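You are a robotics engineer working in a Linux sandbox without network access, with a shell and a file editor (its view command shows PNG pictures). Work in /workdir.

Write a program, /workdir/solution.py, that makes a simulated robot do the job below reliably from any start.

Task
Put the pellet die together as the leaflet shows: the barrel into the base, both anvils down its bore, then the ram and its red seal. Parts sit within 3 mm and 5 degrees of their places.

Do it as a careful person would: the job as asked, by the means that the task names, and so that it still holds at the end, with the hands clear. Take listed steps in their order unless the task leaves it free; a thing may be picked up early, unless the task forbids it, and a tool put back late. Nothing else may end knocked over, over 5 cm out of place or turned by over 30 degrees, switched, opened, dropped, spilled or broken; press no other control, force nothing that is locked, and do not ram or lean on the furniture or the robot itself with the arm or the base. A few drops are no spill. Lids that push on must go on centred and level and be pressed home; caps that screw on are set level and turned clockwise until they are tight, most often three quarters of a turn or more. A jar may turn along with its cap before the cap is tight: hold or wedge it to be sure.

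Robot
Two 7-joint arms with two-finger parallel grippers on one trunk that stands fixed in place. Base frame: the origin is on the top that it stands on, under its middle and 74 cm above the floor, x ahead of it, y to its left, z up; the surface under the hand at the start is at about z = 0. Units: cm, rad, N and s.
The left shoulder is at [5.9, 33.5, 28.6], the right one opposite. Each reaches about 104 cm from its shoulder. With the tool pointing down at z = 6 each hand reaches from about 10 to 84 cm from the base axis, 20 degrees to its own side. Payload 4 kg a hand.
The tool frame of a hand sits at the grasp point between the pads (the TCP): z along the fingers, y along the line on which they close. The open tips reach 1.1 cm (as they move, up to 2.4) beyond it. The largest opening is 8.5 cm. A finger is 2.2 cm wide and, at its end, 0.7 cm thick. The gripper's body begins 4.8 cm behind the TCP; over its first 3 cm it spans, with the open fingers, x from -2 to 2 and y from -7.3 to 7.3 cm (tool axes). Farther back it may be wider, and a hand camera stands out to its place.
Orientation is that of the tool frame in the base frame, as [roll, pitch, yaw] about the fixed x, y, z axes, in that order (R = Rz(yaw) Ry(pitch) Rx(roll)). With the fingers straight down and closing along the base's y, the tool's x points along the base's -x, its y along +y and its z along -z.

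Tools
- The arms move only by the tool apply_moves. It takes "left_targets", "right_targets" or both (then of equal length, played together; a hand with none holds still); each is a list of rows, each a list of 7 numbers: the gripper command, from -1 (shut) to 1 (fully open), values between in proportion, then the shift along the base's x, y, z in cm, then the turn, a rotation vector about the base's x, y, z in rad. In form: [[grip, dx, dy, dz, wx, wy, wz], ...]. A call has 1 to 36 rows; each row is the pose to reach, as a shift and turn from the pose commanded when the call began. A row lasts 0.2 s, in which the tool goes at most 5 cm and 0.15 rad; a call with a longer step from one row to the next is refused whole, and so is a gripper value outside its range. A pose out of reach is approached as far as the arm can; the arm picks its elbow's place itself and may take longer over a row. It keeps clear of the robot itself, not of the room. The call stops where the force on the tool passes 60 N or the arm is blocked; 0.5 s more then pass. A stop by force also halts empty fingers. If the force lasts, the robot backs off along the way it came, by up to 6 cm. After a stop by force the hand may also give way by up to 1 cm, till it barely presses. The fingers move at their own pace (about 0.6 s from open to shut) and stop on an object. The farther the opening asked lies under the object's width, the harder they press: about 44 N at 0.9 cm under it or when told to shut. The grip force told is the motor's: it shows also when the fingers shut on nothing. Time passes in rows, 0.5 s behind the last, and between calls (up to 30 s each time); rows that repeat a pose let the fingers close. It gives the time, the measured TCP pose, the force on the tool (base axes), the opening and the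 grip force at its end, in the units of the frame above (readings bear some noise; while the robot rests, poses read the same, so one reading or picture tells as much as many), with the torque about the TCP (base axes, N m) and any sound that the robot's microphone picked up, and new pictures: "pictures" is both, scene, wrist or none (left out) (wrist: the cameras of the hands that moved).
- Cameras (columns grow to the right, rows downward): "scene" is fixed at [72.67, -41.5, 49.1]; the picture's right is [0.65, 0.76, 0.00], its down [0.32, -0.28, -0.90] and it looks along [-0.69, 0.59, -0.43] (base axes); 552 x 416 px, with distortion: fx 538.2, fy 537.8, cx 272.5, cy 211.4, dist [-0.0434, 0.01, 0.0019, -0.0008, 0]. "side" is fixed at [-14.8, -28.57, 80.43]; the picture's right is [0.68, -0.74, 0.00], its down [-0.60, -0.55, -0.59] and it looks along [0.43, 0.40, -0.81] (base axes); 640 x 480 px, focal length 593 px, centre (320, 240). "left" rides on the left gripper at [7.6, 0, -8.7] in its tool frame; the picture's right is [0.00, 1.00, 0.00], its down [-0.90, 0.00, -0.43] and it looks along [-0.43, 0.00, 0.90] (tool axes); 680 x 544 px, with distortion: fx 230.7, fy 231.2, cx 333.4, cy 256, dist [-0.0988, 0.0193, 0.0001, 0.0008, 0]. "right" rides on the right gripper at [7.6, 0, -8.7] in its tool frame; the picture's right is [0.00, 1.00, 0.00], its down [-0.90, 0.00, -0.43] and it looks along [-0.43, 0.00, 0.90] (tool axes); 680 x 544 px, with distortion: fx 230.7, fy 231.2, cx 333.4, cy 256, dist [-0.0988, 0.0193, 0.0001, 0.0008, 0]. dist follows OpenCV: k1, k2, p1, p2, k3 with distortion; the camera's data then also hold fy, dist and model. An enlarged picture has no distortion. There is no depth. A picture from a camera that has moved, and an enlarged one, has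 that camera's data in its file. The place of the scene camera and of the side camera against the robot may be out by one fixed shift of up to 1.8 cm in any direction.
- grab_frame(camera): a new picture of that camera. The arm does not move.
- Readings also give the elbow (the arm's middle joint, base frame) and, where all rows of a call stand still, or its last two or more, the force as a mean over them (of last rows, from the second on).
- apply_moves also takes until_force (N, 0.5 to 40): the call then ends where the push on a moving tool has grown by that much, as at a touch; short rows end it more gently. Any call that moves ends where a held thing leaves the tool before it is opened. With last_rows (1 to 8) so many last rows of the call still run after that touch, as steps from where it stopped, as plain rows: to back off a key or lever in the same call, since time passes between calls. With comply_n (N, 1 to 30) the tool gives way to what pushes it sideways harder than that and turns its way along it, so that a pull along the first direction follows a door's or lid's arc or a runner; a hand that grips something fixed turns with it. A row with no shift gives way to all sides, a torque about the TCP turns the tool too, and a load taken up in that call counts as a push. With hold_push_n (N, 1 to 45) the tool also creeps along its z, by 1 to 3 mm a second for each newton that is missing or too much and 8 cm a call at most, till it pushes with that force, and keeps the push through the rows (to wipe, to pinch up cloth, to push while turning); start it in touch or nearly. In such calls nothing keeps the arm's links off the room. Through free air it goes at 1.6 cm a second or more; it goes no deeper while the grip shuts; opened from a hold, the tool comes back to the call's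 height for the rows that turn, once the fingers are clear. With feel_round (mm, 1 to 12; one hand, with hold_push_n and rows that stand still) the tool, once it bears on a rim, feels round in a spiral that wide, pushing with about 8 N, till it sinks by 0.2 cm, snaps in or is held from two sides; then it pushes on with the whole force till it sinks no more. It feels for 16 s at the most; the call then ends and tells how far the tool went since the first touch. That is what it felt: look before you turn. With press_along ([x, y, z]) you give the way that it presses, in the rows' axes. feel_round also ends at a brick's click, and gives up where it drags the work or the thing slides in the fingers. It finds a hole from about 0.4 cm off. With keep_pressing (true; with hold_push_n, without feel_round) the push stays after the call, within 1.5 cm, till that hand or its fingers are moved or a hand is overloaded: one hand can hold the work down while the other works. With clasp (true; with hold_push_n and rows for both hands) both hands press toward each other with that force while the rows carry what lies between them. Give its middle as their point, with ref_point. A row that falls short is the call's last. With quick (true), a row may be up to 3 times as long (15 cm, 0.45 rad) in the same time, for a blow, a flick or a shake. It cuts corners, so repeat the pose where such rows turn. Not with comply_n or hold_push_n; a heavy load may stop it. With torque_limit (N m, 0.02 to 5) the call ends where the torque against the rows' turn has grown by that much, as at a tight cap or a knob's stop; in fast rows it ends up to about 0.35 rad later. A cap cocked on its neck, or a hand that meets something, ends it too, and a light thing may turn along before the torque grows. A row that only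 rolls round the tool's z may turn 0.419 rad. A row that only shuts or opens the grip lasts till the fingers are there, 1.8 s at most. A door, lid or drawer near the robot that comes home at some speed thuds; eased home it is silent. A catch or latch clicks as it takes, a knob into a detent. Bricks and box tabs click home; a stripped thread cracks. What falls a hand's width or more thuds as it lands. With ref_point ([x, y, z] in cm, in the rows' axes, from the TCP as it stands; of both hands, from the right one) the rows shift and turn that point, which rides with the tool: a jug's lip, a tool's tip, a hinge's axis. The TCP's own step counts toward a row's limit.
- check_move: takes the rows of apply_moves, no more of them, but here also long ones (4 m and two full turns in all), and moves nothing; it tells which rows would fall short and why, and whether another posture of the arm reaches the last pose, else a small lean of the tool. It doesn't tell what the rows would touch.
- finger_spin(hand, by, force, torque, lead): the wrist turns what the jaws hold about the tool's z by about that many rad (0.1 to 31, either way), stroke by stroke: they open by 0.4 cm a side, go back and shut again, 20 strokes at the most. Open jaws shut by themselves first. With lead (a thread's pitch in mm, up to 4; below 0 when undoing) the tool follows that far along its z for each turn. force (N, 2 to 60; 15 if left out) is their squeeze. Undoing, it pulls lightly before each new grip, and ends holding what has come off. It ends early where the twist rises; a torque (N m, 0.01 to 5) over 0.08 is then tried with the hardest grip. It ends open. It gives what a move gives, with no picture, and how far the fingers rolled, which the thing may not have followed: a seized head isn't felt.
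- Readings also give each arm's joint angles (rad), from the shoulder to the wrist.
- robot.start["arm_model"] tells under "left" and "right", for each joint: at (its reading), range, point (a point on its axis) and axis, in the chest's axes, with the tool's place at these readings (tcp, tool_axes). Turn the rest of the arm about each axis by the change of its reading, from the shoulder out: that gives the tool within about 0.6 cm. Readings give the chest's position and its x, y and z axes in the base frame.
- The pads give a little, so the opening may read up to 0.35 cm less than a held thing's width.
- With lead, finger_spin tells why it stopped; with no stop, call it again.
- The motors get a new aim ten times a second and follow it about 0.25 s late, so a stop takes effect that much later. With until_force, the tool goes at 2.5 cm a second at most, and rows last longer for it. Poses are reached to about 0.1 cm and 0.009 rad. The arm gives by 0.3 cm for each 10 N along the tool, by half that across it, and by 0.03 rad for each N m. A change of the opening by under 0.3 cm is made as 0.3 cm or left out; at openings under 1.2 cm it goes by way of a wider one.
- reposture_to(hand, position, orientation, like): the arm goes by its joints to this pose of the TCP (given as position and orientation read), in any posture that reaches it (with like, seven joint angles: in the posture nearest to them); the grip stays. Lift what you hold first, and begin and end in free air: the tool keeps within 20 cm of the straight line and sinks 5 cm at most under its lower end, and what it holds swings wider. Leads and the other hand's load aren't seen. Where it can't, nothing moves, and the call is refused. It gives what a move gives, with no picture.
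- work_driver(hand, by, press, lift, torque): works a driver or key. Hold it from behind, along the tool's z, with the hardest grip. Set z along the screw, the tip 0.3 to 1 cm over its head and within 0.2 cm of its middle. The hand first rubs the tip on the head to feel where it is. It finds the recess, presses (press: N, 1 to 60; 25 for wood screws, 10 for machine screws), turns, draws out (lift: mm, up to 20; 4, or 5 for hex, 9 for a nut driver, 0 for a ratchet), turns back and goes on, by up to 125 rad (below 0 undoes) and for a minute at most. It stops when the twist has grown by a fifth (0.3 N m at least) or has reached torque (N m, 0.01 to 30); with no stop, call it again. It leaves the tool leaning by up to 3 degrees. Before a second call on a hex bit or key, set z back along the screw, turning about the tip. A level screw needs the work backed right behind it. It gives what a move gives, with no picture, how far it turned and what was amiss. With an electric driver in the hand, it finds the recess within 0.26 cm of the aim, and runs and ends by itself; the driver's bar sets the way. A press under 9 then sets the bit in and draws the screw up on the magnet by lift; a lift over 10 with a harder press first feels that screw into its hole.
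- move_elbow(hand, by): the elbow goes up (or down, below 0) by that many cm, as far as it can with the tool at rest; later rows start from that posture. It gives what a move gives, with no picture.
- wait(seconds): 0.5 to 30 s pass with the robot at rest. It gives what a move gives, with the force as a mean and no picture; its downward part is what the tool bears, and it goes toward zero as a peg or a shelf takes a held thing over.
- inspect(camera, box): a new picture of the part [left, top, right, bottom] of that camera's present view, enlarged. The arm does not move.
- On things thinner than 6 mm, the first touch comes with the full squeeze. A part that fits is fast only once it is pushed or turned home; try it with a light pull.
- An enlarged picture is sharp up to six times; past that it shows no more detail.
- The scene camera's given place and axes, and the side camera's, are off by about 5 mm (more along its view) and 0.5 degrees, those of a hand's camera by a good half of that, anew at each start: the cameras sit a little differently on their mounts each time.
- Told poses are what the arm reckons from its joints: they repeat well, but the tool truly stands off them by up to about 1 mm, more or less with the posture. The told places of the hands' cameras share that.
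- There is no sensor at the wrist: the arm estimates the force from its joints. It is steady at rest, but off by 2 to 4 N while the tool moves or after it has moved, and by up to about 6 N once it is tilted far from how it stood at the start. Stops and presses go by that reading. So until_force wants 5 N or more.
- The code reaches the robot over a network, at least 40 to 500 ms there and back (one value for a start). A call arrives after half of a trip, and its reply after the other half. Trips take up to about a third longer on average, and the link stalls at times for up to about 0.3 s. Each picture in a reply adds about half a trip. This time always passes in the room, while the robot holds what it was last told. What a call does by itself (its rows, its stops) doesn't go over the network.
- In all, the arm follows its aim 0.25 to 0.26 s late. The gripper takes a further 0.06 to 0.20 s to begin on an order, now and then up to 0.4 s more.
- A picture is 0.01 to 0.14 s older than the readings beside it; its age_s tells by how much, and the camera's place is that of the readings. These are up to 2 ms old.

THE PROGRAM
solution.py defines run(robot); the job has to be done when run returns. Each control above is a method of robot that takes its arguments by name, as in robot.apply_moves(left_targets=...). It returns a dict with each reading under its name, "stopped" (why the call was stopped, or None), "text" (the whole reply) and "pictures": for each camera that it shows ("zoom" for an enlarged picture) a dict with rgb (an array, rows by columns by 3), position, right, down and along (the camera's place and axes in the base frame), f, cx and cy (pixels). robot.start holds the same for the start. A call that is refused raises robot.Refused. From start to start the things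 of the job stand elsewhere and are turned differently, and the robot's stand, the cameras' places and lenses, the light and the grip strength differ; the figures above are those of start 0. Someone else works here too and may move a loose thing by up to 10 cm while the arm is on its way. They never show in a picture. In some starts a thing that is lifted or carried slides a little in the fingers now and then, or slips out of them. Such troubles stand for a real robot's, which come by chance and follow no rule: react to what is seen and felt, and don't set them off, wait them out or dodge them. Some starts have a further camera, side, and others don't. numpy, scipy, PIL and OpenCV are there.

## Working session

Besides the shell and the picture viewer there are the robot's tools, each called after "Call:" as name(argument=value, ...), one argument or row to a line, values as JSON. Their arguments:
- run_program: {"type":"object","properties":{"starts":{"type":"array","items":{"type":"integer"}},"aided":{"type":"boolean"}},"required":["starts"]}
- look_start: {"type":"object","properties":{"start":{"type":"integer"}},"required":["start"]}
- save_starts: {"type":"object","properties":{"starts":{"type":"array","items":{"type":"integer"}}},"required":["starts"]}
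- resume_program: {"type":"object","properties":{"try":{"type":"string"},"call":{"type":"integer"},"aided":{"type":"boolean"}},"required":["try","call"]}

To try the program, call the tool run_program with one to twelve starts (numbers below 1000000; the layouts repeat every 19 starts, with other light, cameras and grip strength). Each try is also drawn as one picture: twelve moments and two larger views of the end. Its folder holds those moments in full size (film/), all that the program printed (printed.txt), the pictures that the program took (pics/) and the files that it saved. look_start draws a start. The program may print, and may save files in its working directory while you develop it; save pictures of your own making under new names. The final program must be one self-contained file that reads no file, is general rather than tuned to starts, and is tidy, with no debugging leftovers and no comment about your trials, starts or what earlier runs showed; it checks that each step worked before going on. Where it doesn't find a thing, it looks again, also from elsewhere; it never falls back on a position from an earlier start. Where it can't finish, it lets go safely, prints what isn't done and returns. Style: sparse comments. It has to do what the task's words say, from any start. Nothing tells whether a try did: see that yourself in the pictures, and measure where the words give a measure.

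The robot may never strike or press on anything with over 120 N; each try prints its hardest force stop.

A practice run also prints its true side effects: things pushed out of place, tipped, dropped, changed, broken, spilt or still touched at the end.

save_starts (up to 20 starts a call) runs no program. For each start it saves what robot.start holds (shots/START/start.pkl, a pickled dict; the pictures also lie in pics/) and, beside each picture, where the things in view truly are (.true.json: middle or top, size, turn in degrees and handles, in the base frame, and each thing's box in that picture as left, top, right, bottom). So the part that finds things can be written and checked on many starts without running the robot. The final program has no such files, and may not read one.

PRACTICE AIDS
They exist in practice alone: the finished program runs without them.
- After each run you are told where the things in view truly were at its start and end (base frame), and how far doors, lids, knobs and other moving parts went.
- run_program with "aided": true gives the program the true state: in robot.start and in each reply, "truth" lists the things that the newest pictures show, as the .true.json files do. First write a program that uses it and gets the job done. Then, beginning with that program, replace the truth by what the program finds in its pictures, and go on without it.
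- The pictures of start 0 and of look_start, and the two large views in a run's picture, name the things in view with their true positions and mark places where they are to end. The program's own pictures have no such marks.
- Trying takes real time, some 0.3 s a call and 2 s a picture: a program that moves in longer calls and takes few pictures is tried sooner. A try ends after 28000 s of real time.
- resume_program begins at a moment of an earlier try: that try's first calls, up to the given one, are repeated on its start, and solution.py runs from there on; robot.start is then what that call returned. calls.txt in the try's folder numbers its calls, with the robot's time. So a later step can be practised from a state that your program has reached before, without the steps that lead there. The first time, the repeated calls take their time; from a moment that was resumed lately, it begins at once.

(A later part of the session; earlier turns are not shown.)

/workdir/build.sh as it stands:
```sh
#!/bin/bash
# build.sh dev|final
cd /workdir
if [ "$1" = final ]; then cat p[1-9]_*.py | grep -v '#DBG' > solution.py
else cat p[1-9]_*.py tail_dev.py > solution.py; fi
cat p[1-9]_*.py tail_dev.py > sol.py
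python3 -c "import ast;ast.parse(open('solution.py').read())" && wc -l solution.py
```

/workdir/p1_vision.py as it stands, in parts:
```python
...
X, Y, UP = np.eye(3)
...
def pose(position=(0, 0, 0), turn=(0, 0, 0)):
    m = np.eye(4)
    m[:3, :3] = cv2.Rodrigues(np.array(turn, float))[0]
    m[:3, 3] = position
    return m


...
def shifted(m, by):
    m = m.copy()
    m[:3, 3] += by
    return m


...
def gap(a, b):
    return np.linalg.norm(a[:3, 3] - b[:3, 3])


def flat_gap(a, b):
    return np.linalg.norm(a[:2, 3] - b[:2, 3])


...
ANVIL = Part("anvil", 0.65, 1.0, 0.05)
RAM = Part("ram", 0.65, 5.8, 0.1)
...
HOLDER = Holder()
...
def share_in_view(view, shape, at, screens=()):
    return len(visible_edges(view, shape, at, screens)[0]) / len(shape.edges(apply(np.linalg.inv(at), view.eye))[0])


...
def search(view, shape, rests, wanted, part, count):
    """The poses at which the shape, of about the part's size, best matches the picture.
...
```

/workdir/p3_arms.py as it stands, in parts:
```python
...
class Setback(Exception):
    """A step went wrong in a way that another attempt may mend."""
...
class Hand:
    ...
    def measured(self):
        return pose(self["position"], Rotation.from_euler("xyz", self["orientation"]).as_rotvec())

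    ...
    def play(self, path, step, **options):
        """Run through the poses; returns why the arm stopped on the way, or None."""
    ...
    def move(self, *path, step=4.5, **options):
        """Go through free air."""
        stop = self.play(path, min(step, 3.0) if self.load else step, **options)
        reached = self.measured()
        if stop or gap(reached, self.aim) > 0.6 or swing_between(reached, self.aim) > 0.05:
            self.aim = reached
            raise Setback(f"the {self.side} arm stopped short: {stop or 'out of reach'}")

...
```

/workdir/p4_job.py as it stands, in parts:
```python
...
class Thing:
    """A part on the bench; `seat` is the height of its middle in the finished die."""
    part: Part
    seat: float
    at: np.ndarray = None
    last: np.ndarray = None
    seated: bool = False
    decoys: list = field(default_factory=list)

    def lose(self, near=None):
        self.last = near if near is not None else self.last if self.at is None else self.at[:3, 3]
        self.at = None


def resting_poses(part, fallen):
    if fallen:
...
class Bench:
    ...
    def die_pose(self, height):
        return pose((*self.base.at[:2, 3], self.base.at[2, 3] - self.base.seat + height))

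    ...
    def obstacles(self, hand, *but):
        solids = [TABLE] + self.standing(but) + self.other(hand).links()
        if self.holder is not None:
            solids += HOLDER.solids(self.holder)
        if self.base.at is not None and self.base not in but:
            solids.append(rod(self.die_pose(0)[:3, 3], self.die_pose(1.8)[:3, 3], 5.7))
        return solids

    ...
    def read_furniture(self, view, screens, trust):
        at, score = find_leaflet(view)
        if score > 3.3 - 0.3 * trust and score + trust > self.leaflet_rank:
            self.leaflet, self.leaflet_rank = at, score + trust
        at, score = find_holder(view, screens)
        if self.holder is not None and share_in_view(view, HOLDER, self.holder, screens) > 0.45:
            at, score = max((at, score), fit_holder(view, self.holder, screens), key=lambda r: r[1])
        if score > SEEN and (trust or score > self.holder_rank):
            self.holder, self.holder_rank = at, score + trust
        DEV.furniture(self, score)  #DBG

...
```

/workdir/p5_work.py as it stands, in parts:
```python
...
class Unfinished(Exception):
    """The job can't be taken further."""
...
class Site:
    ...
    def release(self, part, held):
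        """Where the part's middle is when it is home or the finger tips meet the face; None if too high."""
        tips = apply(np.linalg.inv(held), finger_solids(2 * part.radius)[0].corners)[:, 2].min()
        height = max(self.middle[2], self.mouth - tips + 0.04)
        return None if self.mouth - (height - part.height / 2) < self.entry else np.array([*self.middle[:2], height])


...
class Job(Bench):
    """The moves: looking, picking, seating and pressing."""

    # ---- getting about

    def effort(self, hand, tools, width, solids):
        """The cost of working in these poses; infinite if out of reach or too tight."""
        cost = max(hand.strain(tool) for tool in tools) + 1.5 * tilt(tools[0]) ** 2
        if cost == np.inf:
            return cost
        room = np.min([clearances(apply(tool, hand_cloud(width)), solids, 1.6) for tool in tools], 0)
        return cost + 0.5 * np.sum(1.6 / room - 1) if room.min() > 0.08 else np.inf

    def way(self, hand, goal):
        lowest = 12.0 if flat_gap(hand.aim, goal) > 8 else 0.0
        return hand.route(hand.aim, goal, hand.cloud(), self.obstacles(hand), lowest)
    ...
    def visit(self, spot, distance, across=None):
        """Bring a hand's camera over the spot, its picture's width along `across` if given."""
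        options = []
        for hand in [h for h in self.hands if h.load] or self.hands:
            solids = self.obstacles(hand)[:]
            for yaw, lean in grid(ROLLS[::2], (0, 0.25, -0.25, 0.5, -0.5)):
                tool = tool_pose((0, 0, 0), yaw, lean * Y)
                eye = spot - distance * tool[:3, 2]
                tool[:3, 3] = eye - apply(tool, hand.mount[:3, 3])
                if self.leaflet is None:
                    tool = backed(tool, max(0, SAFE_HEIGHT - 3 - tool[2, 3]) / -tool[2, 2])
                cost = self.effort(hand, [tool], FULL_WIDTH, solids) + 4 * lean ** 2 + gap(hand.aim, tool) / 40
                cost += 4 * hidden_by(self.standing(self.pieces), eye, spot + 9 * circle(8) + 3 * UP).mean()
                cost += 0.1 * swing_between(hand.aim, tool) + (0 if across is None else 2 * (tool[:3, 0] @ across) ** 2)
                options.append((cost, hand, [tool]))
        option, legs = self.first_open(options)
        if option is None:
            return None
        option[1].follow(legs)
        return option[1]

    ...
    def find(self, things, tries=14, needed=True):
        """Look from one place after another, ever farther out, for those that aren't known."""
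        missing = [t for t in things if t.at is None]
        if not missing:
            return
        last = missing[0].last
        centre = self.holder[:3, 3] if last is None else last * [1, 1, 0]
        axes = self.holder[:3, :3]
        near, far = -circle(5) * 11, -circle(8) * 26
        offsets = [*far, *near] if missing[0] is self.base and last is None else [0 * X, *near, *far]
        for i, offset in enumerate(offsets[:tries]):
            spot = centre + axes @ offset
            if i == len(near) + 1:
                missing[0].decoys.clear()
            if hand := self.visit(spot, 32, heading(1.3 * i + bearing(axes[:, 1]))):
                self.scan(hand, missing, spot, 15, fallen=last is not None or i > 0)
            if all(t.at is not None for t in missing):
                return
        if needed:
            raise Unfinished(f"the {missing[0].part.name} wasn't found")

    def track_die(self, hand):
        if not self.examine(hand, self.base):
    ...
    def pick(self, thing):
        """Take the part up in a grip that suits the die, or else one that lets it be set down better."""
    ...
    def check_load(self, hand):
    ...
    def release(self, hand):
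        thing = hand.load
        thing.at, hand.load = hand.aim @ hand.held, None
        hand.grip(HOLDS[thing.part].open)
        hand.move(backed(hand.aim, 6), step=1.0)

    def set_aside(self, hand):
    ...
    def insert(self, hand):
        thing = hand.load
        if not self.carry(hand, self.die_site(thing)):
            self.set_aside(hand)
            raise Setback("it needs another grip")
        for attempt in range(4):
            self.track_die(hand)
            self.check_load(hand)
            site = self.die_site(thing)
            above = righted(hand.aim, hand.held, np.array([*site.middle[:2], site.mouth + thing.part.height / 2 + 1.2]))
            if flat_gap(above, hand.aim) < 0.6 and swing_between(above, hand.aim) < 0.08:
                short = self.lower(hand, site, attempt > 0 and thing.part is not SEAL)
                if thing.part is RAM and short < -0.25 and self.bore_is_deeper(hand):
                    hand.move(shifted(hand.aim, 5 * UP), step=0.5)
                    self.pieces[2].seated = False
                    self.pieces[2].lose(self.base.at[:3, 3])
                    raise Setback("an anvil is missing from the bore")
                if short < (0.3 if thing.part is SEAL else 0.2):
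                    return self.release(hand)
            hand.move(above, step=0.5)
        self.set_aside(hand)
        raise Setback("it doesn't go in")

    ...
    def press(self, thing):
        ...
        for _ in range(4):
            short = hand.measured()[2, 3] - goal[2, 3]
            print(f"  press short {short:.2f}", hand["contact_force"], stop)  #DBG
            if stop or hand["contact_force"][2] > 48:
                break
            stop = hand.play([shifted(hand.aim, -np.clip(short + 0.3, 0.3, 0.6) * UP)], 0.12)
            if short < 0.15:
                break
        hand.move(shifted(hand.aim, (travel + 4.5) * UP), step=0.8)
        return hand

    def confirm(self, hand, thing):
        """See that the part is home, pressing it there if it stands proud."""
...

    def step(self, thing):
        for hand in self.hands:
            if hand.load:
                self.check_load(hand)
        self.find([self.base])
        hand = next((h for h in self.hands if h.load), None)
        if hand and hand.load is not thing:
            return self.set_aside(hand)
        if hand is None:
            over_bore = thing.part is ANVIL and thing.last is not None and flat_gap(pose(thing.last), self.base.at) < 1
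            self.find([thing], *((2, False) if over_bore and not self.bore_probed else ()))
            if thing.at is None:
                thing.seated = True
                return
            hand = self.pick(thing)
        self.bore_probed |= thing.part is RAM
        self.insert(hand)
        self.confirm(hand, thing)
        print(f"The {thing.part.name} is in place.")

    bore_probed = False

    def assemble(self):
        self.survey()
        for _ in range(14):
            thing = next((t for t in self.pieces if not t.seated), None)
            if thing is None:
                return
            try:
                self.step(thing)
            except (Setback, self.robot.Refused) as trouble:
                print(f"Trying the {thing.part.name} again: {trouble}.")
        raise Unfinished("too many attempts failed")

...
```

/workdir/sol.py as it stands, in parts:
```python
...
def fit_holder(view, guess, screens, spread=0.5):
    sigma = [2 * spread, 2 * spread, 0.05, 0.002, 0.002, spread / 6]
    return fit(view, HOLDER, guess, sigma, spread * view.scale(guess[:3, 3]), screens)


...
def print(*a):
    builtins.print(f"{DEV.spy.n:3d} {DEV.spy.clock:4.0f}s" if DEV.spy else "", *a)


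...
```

```bash
cd /workdir && cat p2_scene.py tail_dev.py lg.py && cat runs/012_start0/printed.txt | head -150
```

```text
# ---------------------------------------------------------------- holder and leaflet

LEAFLET_SLOPE = np.array([0, 0.5, 0.866])
LEAFLET_MARKS = np.array([(x, -9.65, 0) + s * LEAFLET_SLOPE
                          for x, s in ((-1.7, 12.6), (-5.3, 9.6), (4.9, 9.0), (15.0, 5.4))])
LEAFLET = Solid(grid((-22.5, 22.5), (-11, 11), (0,)) + grid((-22.5, 22.5), (4.5, 7.5), (27.5,)))


def find_leaflet(view):
    """The leaflet's pose from the red seals printed on it, and how well they match."""
    _, _, stats, blobs = cv2.connectedComponentsWithStats(view.red.astype(np.uint8))
    areas, blobs = stats[1:, cv2.CC_STAT_AREA], blobs[1:]
    best = None, 0.0
    if not 3 <= len(blobs) < 400:
        return best
    spots = []
    for mark in LEAFLET_MARKS:
        points = view.on_plane(blobs, mark[2])
        sizes = areas / np.array([view.scale(p) for p in points]) ** 2
        spots.append(np.vstack([points[(sizes > 0.6) & (sizes < 9) & (areas > 4)], [1e3, 1e3, 0]]))
    for a, b in itertools.combinations(range(len(spots)), 2):
        span = LEAFLET_MARKS[b] - LEAFLET_MARKS[a]
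        for p, q in grid(spots[a][:-1], spots[b][:-1]):
            if abs(np.linalg.norm(q - p) - np.linalg.norm(span)) > 1.2:
                continue
            at = pose(turn=(bearing(q - p) - bearing(span)) * UP)
            at[:3, 3] = (p + q) / 2 - apply(at, LEAFLET_MARKS[a] + span / 2)
            misses = [np.linalg.norm(s - m, axis=1).min() for s, m in zip(spots, apply(at, LEAFLET_MARKS))]
            score = sum(max(0, 1 - (miss / 1.3) ** 2) for miss in misses)
            in_front = (apply(np.linalg.inv(at), view.eye) - LEAFLET_MARKS[0]) @ np.cross(X, LEAFLET_SLOPE) > 0
            if in_front and score > best[1]:
                best = at, score
    return best


def fit_holder(view, guess, screens, spread=0.5):
    sigma = [2 * spread, 2 * spread, 0.05, 0.002, 0.002, spread / 6]
    return fit(view, HOLDER, guess, sigma, spread * view.scale(guess[:3, 3]), screens)


def find_holder(view, screens):
    """The pose of the blue plate, and how well its edges match."""
    r, _, b = view.channels
    blue = (b - r) / (b + r + 20)
    best = None, 0.0
    for level in np.clip(np.median(blue), -0.06, 0.06) + np.array([0.06, 0.1, 0.15]):
        mask = cv2.morphologyEx((blue > level).astype(np.uint8), cv2.MORPH_OPEN, np.ones((3, 3)))
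        for outline in cv2.findContours(mask, cv2.RETR_EXTERNAL, cv2.CHAIN_APPROX_SIMPLE)[0]:
            if cv2.contourArea(outline) < 600:
                continue
            (x, y), sides, angle = cv2.minAreaRect(view.on_plane(outline, HOLDER.top)[:, :2].astype(np.float32))
            if np.abs(np.sort(sides)[::-1] - 2 * HOLDER.half).max() > 3 or np.hypot(x, y) > 100:
                continue
            yaw = np.radians(angle) + (np.pi / 2 if sides[0] < sides[1] else 0)
            for turn in (yaw, yaw + np.pi):
                at, score = fit_holder(view, pose((x, y, 0), turn * UP), screens, 1.0)
                if score > best[1]:
                    best = at, score
    return best


# ================================================================ development only
import os, pickle, time, traceback, builtins
np.set_printoptions(precision=2, suppress=True, linewidth=200)
NAMES = {"base": "die base", "barrel": "die barrel", "anvil": "die anvil", "ram": "die ram", "seal": "ram seal"}


class Spy:
    def __init__(self, robot):
        self.robot, self.start, self.Refused = robot, robot.start, robot.Refused
        self.n, self.truth, self.clock, self.log = 0, {}, 0, []
        self.take(robot.start)

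    def take(self, r):
        self.clock = r.get("clock", self.clock)
        if r.get("truth"):
            self.truth = {}
            for t in r["truth"]: self.truth.setdefault(t["name"], []).append(t)

    def __getattr__(self, name):
        def call(**kw):
            self.n += 1
            r = getattr(self.robot, name)(**kw)
            self.take(r)
            self.log.append((self.n, name, kw, {k: v for k, v in r.items() if k != "pictures"}))
            if r.get("stopped") and "until_force" not in kw: print("  STOPPED", r["stopped"])
            if any(w in r.get("text", "") for w in ("thud", "click", "crack", "heard", "sound")): print("  SOUND", [l for l in r["text"].split("\n") if any(w in l for w in ("thud", "click", "crack", "heard", "sound"))])
            return r
        return call


class Dev:
    spy, k, notes = None, 0, []

    def note(self, hand, view, thing, at, score, tag, shape, screens, change=None):
        self.k += 1
        text = f"   [{self.k}] {tag} {thing.part.name} {hand.side[0]} {score:.2f} {at[:3, 3]} tilt {np.degrees(tilt(at)):.1f} {view.scale(at[:3, 3]):.0f}px/cm"
        if change is not None: text += f" slid {change[:3, 3]} {np.degrees(tilt(change)):.1f}"
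        ts = self.spy.truth.get(NAMES[thing.part.name]) if self.spy else None
        if ts:
            def centre(t):
                c = np.array(t["centre"], float)
                return c - heading(np.radians(t["yaw"]) + np.pi / 2) if thing.part is BASE else c
            t = min(ts, key=lambda t: np.linalg.norm(centre(t) - at[:3, 3]))
            text += f"  ERR {at[:3, 3] - centre(t)} t{t['tilt']}"
        print(text)
        if self.spy is None: return
        os.makedirs("dbg", exist_ok=True)
        m = view.rgb[:, :, ::-1].copy()
        for u in visible_edges(view, shape, at, screens, 72)[1]: cv2.circle(m, (int(u[0] * 16), int(u[1] * 16)), 14, (0, 255, 0), -1, cv2.LINE_AA, 4)
        cv2.putText(m, f"{self.k} {tag} {thing.part.name} {score:.2f}", (5, 30), 0, 1, (0, 255, 255), 2)
        cv2.imwrite(f"dbg/{self.k:03d}.jpg", m)
        self.notes.append(dict(k=self.k, call=self.spy.n, tag=tag, part=thing.part.name, at=at, score=score, aim=hand.aim, frame=view.frame, held=hand.held,
                               opening=hand.opening, screens=[s.corners for s in screens], layers=[(p.name, z) for p, z in getattr(shape, "layers", [])],
                               picture={k: (cv2.imencode(".png", v)[1] if k == "rgb" else v) for k, v in view.picture.items()}))

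    def furniture(self, bench, score):
        f = lambda m: None if m is None else f"({m[0, 3]:.1f},{m[1, 3]:.1f},{np.degrees(bearing(m[:3, 0])):.0f})"
        print(f"   holder {f(bench.holder)} {score:.2f} leaflet {f(bench.leaflet)} {bench.leaflet_rank:.1f}")


DEV = Dev()
plain_run = run


def print(*a):
    builtins.print(f"{DEV.spy.n:3d} {DEV.spy.clock:4.0f}s" if DEV.spy else "", *a)


def run(robot):
    DEV.spy, DEV.k, DEV.notes = Spy(robot), 0, []
    t0, c0 = time.time(), time.process_time()
    try:
        plain_run(DEV.spy)
    except Exception:
        print(traceback.format_exc())
    finally:
        print(f"real {time.time() - t0:.0f} s, cpu {time.process_time() - c0:.0f} s")
        pickle.dump(dict(log=DEV.spy.log, notes=DEV.notes), open("dev.pkl", "wb"))
import json,cv2,numpy as np,pickle,glob
import sol
def pic(run,name):
    j=json.load(open(f'{run}/pics/{name}.json')); p={k:(np.array(v) if isinstance(v,list) else v) for k,v in j.items()}
    p['rgb']=cv2.imread(f'{run}/pics/{name}.png')[:,:,::-1].copy(); return p
def dev(run): return pickle.load(open(f'{run}/dev.pkl','rb'))
def note_view(n):
    p=dict(n['picture']); p['rgb']=cv2.imdecode(p['rgb'],1); return sol.View(p,n['frame'])
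def draw(view,shape,at,screens=(),text=''):
    m=view.rgb[:,:,::-1].copy()
    for u in sol.visible_edges(view,shape,at,screens,72)[1]: cv2.circle(m,(int(u[0]*16),int(u[1]*16)),14,(0,255,0),-1,cv2.LINE_AA,4)
    cv2.putText(m,text,(5,30),0,1,(0,255,255),2); return m
def files(run):
    D=dev(run); fs=sorted((f.split('/')[-1][:-4] for f in glob.glob(f'{run}/pics/*.png') if '/000_' not in f),key=lambda s:int(s.split('_')[0]))
    ns=[n for n,name,kw,r in D['log'] if name in ('inspect','grab_frame')]
    return dict(zip(ns,fs))
  0    0s    holder (20.1,-9.4,-90) 0.71 leaflet None 0.0
  0    0s    holder (19.8,-9.7,-90) 0.39 leaflet (45.4,10.5,-92) 6.0
  0    0s    holder (20.2,-10.0,-90) 0.56 leaflet (45.9,10.1,-92) 6.0
  0    0s    holder (20.2,-10.0,-90) 0.53 leaflet (45.9,10.1,-92) 6.0
  3    3s   calibrate left 0.84 [ 0.26  0.17 -0.38]
  5    7s    holder (20.2,-10.0,-90) 0.00 leaflet (45.9,10.1,-92) 6.0
  8   10s   calibrate right 0.86 [-0.12  0.04  0.15]
 10   14s    holder (19.7,-10.5,-90) 0.61 leaflet (45.9,10.1,-92) 6.0
 17   27s    holder (19.8,-10.6,-90) 0.63 leaflet (45.7,10.3,-92) 6.0
 18   27s    [1] examine ram r 0.77 [ 22.3  -16.58   3.7 ] tilt 0.0 40px/cm  ERR [-0.2   0.02  0.  ] t0
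 18   27s     comb base [16.6 12.8  1.2] 0.60 fallen False
 19   27s    [2] examine base r 0.67 [16.58 12.8   1.18] tilt 0.0 36px/cm  ERR [-0.22 -0.   -0.02] t0
 19   27s     comb barrel [22.6  1.8  2.5] 0.50 fallen False
 20   27s    [3] examine barrel r 0.29 [22.59  1.63  2.5 ] tilt 17.4 38px/cm  ERR [-0.11  1.03  0.1 ] t13
 21   27s     comb barrel [22.5  0.6  2.4] 0.77 fallen False
 22   27s    [4] examine barrel r 0.78 [22.53  0.63  2.38] tilt 12.4 38px/cm  ERR [-0.17  0.03 -0.02] t13
 22   27s     comb anvil [22.2 -7.3  1.3] 0.73 fallen False
 23   27s    [5] examine anvil r 0.50 [22.2  -7.28  1.3 ] tilt 0.0 38px/cm  ERR [-0.2   0.02  0.  ] t0
 23   27s     comb anvil [ 13.  -20.5   0.5] 0.59 fallen False
 24   27s    [6] examine anvil r 0.46 [ 12.96 -20.53   0.5 ] tilt 0.0 37px/cm  ERR [-0.24 -0.03 -0.  ] t0
 24   27s     comb seal [16.3 -1.2  1.2] 0.77 fallen False
 25   27s    [7] examine seal r 0.74 [16.32 -1.22  1.19] tilt 37.5 38px/cm  ERR [-0.18 -0.02 -0.01] t37
 26   27s   pick barrel with right cost 0.1 tilt 0.22 lean 0.00 twist 2.0 at [22.5  0.6  2.4]
 30   49s    holder (19.9,-10.6,-90) 0.71 leaflet (45.7,10.3,-92) 6.0
 31   49s    [8] examine barrel r 0.87 [22.67  0.64  2.37] tilt 12.6 74px/cm  ERR [-0.03  0.04 -0.03] t13
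 33   53s    [9] examine barrel r 0.83 [22.67  0.63  2.38] tilt 12.6 75px/cm  ERR [-0.03  0.03 -0.02] t13
 37   58s    [10] held barrel r 0.78 [22.67  0.61  5.38] tilt 12.5 81px/cm slid [ 0.03 -0.   -0.04] 0.3  ERR [-0.03  0.01 -0.02] t13
 42   64s    [11] examine base r 0.67 [16.71 12.78  1.19] tilt 0.0 58px/cm  ERR [-0.08 -0.03 -0.01] t0
 43   64s    [12] held barrel r 0.73 [16.59 12.81  5.96] tilt 0.7 81px/cm slid [-0.    0.   -0.01] 0.0  ERR [-0.01  0.01 -0.04] t0
 45   70s   lower: stopped in row 14 (right hand): the force on the tool changed by as much as was asked; the commanded pose now lies on the row's line, as far along as the tool got [-0.2  1.1 -0.4]
 46   70s    [13] held barrel r 0.70 [16.75 12.74  3.62] tilt 0.0 82px/cm slid [0.01 0.   0.01] 0.2  ERR [-0.05 -0.06  0.02] t0
 46   70s   short 0.03 of entry 0.80
 49   74s    [14] examine base r 0.67 [16.7  12.77  1.18] tilt 0.0 58px/cm  ERR [-0.1  -0.04 -0.02] t0
 50   74s    [15] on_axis barrel r 0.81 [16.7  12.73  3.6 ] tilt 0.4 74px/cm  ERR [-0.1  -0.07  0.  ] t0
 50   74s The barrel is in place.
 51   74s   pick anvil with right cost 1.5 tilt 0.00 lean 0.00 twist 2.1 at [22.2 -7.3  1.3]
 55   83s    holder (19.9,-10.6,-90) 0.66 leaflet (45.7,10.3,-92) 6.0
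 56   83s    [16] examine anvil r 0.64 [22.33 -7.3   1.3 ] tilt 0.0 77px/cm  ERR [-0.07 -0.    0.  ] t0
 58   87s    [17] examine anvil r 0.71 [22.37 -7.3   1.31] tilt 0.0 97px/cm  ERR [-0.03  0.    0.01] t0
 62   92s    [18] held anvil r 0.59 [22.31 -7.35  4.36] tilt 0.6 103px/cm slid [ 0.05  0.   -0.05] 0.4  ERR [-0.09 -0.05  0.06] t0
 67   98s    [19] examine base r 0.63 [16.73 12.74  1.2 ] tilt 0.0 54px/cm  ERR [-0.06 -0.07  0.  ] t0
 68   98s    [20] held anvil r 0.60 [16.76 12.86  7.66] tilt 0.2 103px/cm slid [-0.   -0.   -0.01] 0.3  ERR [-0.04 -0.04  0.06] t0
 70  103s   lower: None [1.1 0.2 1.1]
 71  103s    [21] held anvil r 0.58 [16.73 12.74  5.58] tilt 0.1 103px/cm slid [-0. -0.  0.] 0.2  ERR [-0.07  0.04 -0.02] t0
 71  103s   short -0.01 of entry 0.51
 74  107s    [22] examine base r 0.63 [16.71 12.72  1.17] tilt 0.0 55px/cm  ERR [-0.08 -0.09 -0.03] t0
 75  107s    [23] on_axis anvil r 0.25 [16.7  12.71  5.47] tilt 0.1 73px/cm  ERR [-0.1  -0.09  3.37] t0
 75  107s The anvil is in place.
 80  122s   pick anvil with left cost 2.8 tilt 0.15 lean 0.15 twist 2.2 at [ 13.  -20.5   0.5]
 83  133s    holder (20.2,-10.6,-90) 0.82 leaflet (45.7,10.3,-92) 6.0
 84  133s    [24] examine anvil l 0.71 [ 13.36 -20.51   0.5 ] tilt 0.0 77px/cm  ERR [ 0.16 -0.01 -0.  ] t0
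 86  136s    [25] examine anvil l 0.77 [ 13.34 -20.5    0.51] tilt 0.0 96px/cm  ERR [ 0.14 -0.    0.01] t0
 90  141s    [26] held anvil l 0.56 [ 13.4  -20.54   3.62] tilt 0.8 102px/cm slid [0.   0.   0.02] 0.1  ERR [ 0.2  -0.04  0.02] t0
 95  149s    [27] examine base l 0.66 [16.89 12.67  1.18] tilt 0.0 55px/cm  ERR [ 0.1  -0.13 -0.02] t0
 96  149s    [28] held anvil l 0.57 [16.66 12.66  7.63] tilt 0.4 102px/cm slid [ 0. -0. -0.] 0.3  ERR [ 0.16 -0.14  0.03] t1
 98  154s   lower: None [0.3 0.4 1.6]
 99  154s    [29] held anvil l 0.47 [16.86 12.73  5.54] tilt 1.5 101px/cm slid [-0.12 -0.   -0.11] 1.7  ERR [ 0.06 -0.07 -0.06] t1
 99  154s   short -0.09 of entry 0.45
102  159s    [30] examine base l 0.64 [16.9  12.66  1.19] tilt 0.0 55px/cm  ERR [ 0.11 -0.15 -0.01] t0
103  159s    [31] on_axis anvil l 0.29 [16.9  12.66  5.4 ] tilt 0.0 72px/cm  ERR [ 0.1  -0.14  2.3 ] t0
103  159s The anvil is in place.
104  159s   pick ram with left cost 0.5 tilt 0.15 lean 0.15 twist 0.4 at [ 22.3 -16.6   3.7]
107  166s    holder (20.2,-10.8,90) 0.73 leaflet (45.7,10.3,-92) 6.0
108  166s    [32] examine ram l 0.67 [ 22.58 -16.66   3.7 ] tilt 0.0 72px/cm  ERR [ 0.08 -0.06  0.  ] t0
110  170s    [33] examine ram l 0.66 [ 22.55 -16.67   3.7 ] tilt 0.0 72px/cm  ERR [ 0.05 -0.07 -0.  ] t0
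114  175s    [34] held ram l 0.69 [ 22.54 -16.67   7.74] tilt 0.4 78px/cm slid [-0.04  0.    0.02] 0.2  ERR [ 0.04 -0.07  0.04] t0
118  180s    [35] examine base l 0.64 [16.89 12.66  1.2 ] tilt 0.0 55px/cm  ERR [ 0.1  -0.14 -0.  ] t0
119  180s    [36] held ram l 0.63 [16.95 12.67 10.03] tilt 0.2 78px/cm slid [ 0. -0.  0.] 0.0  ERR [ 0.15 -0.03  0.03] t0
121  188s   lower: stopped in row 24 (left hand): the force on the tool changed by as much as was asked; the commanded pose now lies on the row's line, as far along as the tool got [0.6 0.9 2.2]
122  188s    [37] held ram l 0.59 [16.91 12.65  6.49] tilt 0.2 78px/cm slid [0.01 0.   0.01] 0.1  ERR [ 0.11 -0.05 -0.01] t0
122  188s   short -0.00 of entry 2.00
125  192s    [38] examine base l 0.65 [16.93 12.66  1.2 ] tilt 0.0 55px/cm  ERR [ 0.14 -0.14 -0.  ] t0
126  192s    [39] on_axis ram l 0.75 [16.93 12.66  6.47] tilt 0.1 62px/cm  ERR [ 0.13 -0.04 -0.03] t0
126  192s The ram is in place.
127  192s   pick seal with left cost 4.1 tilt 0.25 lean 0.45 twist -0.3 at [16.3 -1.2  1.2]
131  200s    holder (20.0,-10.7,-90) 0.77 leaflet (45.7,10.3,-92) 6.0
132  200s    [40] examine seal l 0.76 [16.56 -1.28  1.19] tilt 37.0 77px/cm  ERR [ 0.06 -0.08 -0.01] t37
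134  204s    [41] examine seal l 0.71 [16.58 -1.28  1.2 ] tilt 37.0 97px/cm  ERR [ 0.08 -0.08 -0.  ] t37
138  209s    [42] held seal l 0.51 [16.65 -1.25  4.14] tilt 36.5 104px/cm slid [-0.02  0.01 -0.01] 0.4  ERR [ 0.05 -0.05 -0.06] t36
142  215s    [43] examine base l 0.65 [16.82 12.62  1.14] tilt 0.1 51px/cm  ERR [ 0.02 -0.18 -0.06] t0
143  215s    [44] held seal l 0.53 [16.92 12.62 11.42] tilt 0.7 103px/cm slid [-0.02  0.   -0.02] 0.1  ERR [ 0.02 -0.08 -0.08] t1
145  219s   lower: None [-0.6 -0.7  0.4]
146  219s    [45] held seal l 0.57 [16.81 12.69  9.69] tilt 0.7 103px/cm slid [-0.05 -0.01  0.02] 0.2  ERR [ 0.01 -0.01 -0.11] t1
146  219s   short 0.05 of entry 0.26
149  223s    [46] examine base l 0.65 [16.83 12.65  1.19] tilt 0.0 53px/cm  ERR [ 0.04 -0.15 -0.01] t0
150  223s    [47] on_axis seal l 0.81 [16.81 12.63  9.72] tilt 0.7 73px/cm  ERR [ 0.01 -0.07 -0.08] t0
155  230s    [48] examine base l 0.59 [16.82 12.66  1.2 ] tilt 0.0 51px/cm  ERR [ 0.03 -0.15  0.  ] t0
158  242s   press short 0.66 [ 0.3 -0.3 28.3] None
159  243s   press short 0.25 [ 0.2 -0.7 33.9] None
160  245s   press short -0.06 [ 0.7  3.8 42.9] None
162  248s   STOPPED stopped in row 5 (left hand): the held thing left the tool; the commanded pose is now the measured one
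162  248s Trying the seal again: the left arm stopped short: stopped in row 5 (left hand): the held thing left the tool; the commanded pose is now the measured one.
163  248s   pick seal with left cost 0.6 tilt 0.16 lean 0.15 twist -0.4 at [16.8 12.6  9.7]
168  256s    holder (20.0,-10.7,-90) 0.00 leaflet (45.7,10.3,-92) 6.0
169  256s    [49] examine seal l 0.13 [16.46 12.63  6.1 ] tilt 0.0 66px/cm  ERR [-0.34 -0.17  0.  ] t0
169  256s Trying the seal again: it isn't where it was.
173  262s    holder (20.0,-10.7,-90) 0.00 leaflet (45.7,10.3,-92) 6.0
180  283s    holder (20.2,-10.6,-90) 0.83 leaflet (45.7,10.3,-92) 6.0
189  308s    holder (20.2,-10.6,-90) 0.00 leaflet (45.7,10.3,-92) 6.0
195  325s    holder (20.2,-10.6,-90) 0.00 leaflet (45.7,10.3,-92) 6.0
200  343s    holder (20.2,-10.6,-90) 0.70 leaflet (45.7,10.3,-92) 6.0
205  361s    holder (20.2,-10.6,-90) 0.00 leaflet (45.7,10.3,-92) 6.0
212  382s    holder (20.0,-10.3,-90) 0.66 leaflet (45.7,10.3,-92) 6.0
221  404s    holder (20.0,-10.3,-90) 0.00 leaflet (45.7,10.3,-92) 6.0
229  418s    holder (20.0,-10.3,-90) 0.05 leaflet (45.7,10.3,-92) 6.0
237  435s    holder (20.1,-10.5,-91) 0.73 leaflet (45.7,10.3,-92) 6.0
244  445s    holder (20.1,-10.7,-90) 0.75 leaflet (45.7,10.3,-92) 6.0
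249  454s    holder (20.0,-10.6,-90) 0.77 leaflet (45.7,10.3,-92) 6.0
254  467s    holder (20.0,-10.4,90) 0.63 leaflet (45.7,10.3,-92) 6.0
259  479s    holder (20.1,-10.6,90) 0.53 leaflet (45.7,10.3,-92) 6.0
261  479s Stopped, as the seal wasn't found. Not in place: seal.
263  494s real 770 s, cpu 150 s
```

```bash
cd /workdir && python3 - <<'EOF'
import re
def sub(path, old, new):
    s = open(path).read()
    assert s.count(old) == 1, (path, old, s.count(old))
    open(path, 'w').write(s.replace(old, new))

sub('p3_arms.py', '''        stop = self.play(path, min(step, 3.0) if self.load else step, **options)
        reached = self.measured()
''', '''        step = min(step, 3.0) if self.load else step
        stop = self.play(path, step, **options)
        if stop and "left the tool" in stop and not self.load:
            passed = int(np.argmin([gap(self.aim, m) for m in path]))
            stop = self.play(path[passed:], step, **options)
        reached = self.measured()
''')
sub('p4_job.py', '''    seated: bool = False
    decoys''', '''    entered: bool = False
    seated: bool = False
    decoys''')
sub('p4_job.py', '''        self.at = None


def resting''', '''        self.at, self.entered = None, False


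def resting''')
sub('p4_job.py', '''        if self.holder is not None and share_in_view(view, HOLDER, self.holder, screens) > 0.45:
            at, score = max((at, score), fit_holder(view, self.holder, screens), key=lambda r: r[1])
''', '''        if self.holder is not None and share_in_view(view, HOLDER, self.holder, screens) > 0.45:
            kept, kept_score = fit_holder(view, self.holder, screens)
            if kept_score + 0.05 * (self.holder_rank > 2) > score:
                at, score = kept, kept_score
''')
sub('p5_work.py', '''    """The moves: looking, picking, seating and pressing."""

''', '''    """The moves: looking, picking, seating and pressing."""

    def __init__(self, robot):
        super().__init__(robot)
        self.bore_probed = False

''')
sub('p5_work.py', '''    bore_probed = False

''', '')
sub('p5_work.py', 'solids = self.obstacles(hand)[:]', 'solids = self.obstacles(hand)')
sub('p5_work.py', '''                    return self.release(hand)
''', '''                    thing.entered = True
                    return self.release(hand)
''')
sub('p5_work.py', '''        hand.move(shifted(hand.aim, (travel + 4.5) * UP), step=0.8)
''', '''        thing.at = self.die_pose(floor)
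        hand.move(shifted(hand.aim, (travel + 4.5) * UP), step=0.8)
''')
s = open('p5_work.py').read()
a, b = s.index('    def step(self, thing):'), s.index('    def assemble(self):')
s = s[:a] + '''    def step(self, thing):
        hand = next((h for h in self.hands if h.load), None)
        if hand:
            self.check_load(hand)
        self.find([self.base])
        if hand and hand.load is not thing:
            return self.set_aside(hand)
        if thing.entered:
            hand = self.visit(self.base.at[:3, 3], 28)
            if hand is None:
                raise Setback("no camera gets near the die")
        else:
            if hand is None and self.fell_in(thing):
                thing.seated = True
                return
            if hand is None:
                self.find([thing])
                hand = self.pick(thing)
            self.bore_probed |= thing.part is RAM
            self.insert(hand)
        self.confirm(hand, thing)
        print(f"The {thing.part.name} is in place.")

    def fell_in(self, thing):
        """Whether an anvil that was lost over the bore lies nowhere near; the ram's depth then tells for sure."""
        if thing.part is not ANVIL or self.bore_probed or thing.at is not None or thing.last is None:
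            return False
        return flat_gap(pose(thing.last), self.base.at) < 1 and not self.find([thing], tries=2, needed=False)

''' + s[b:]
s = s.replace('''        if not missing:
            return
        last =''', '''        if not missing:
            return True
        last =''').replace('''            if all(t.at is not None for t in missing):
                return
        if needed:
            raise Unfinished(f"the {missing[0].part.name} wasn't found")
''', '''            if all(t.at is not None for t in missing):
                return True
        if needed:
            raise Unfinished(f"the {missing[0].part.name} wasn't found")
        return False
''')
open('p5_work.py', 'w').write(s)
EOF
./build.sh dev
cat > sm.py <<'EOF'
#!/usr/bin/env python3
# short summary of run logs: sm.py runs/013_start1 ...
import sys,re
for run in sys.argv[1:]:
    print('==',run)
    low=[]
    for l in open(f'{run}/printed.txt'):
        l=l.rstrip()
        m=re.search(r'\[(\d+)\] (\w+) (\w+) \w ([\d.]+)',l)
        if m:
            if float(m[4])<0.42 and not (m[2]=='on_axis' and m[3]=='anvil'): print(l[:150])
            elif m[2]=='held':
                sl=re.search(r'slid \[(.*?)\] ([\d.]+)',l); v=[abs(float(x)) for x in sl[1].split()]
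                if max(v)>0.2 or float(sl[2])>3: print(l[:170])
            continue
        if re.search(r'holder \(|comb |calibrate .* 0\.[6-9]|lower: |is in place|press short',l): continue
        if re.search(r'short -?0\.[01]\d of',l): continue
        print(l[:190])
EOF
```

```text
1666 solution.py
```

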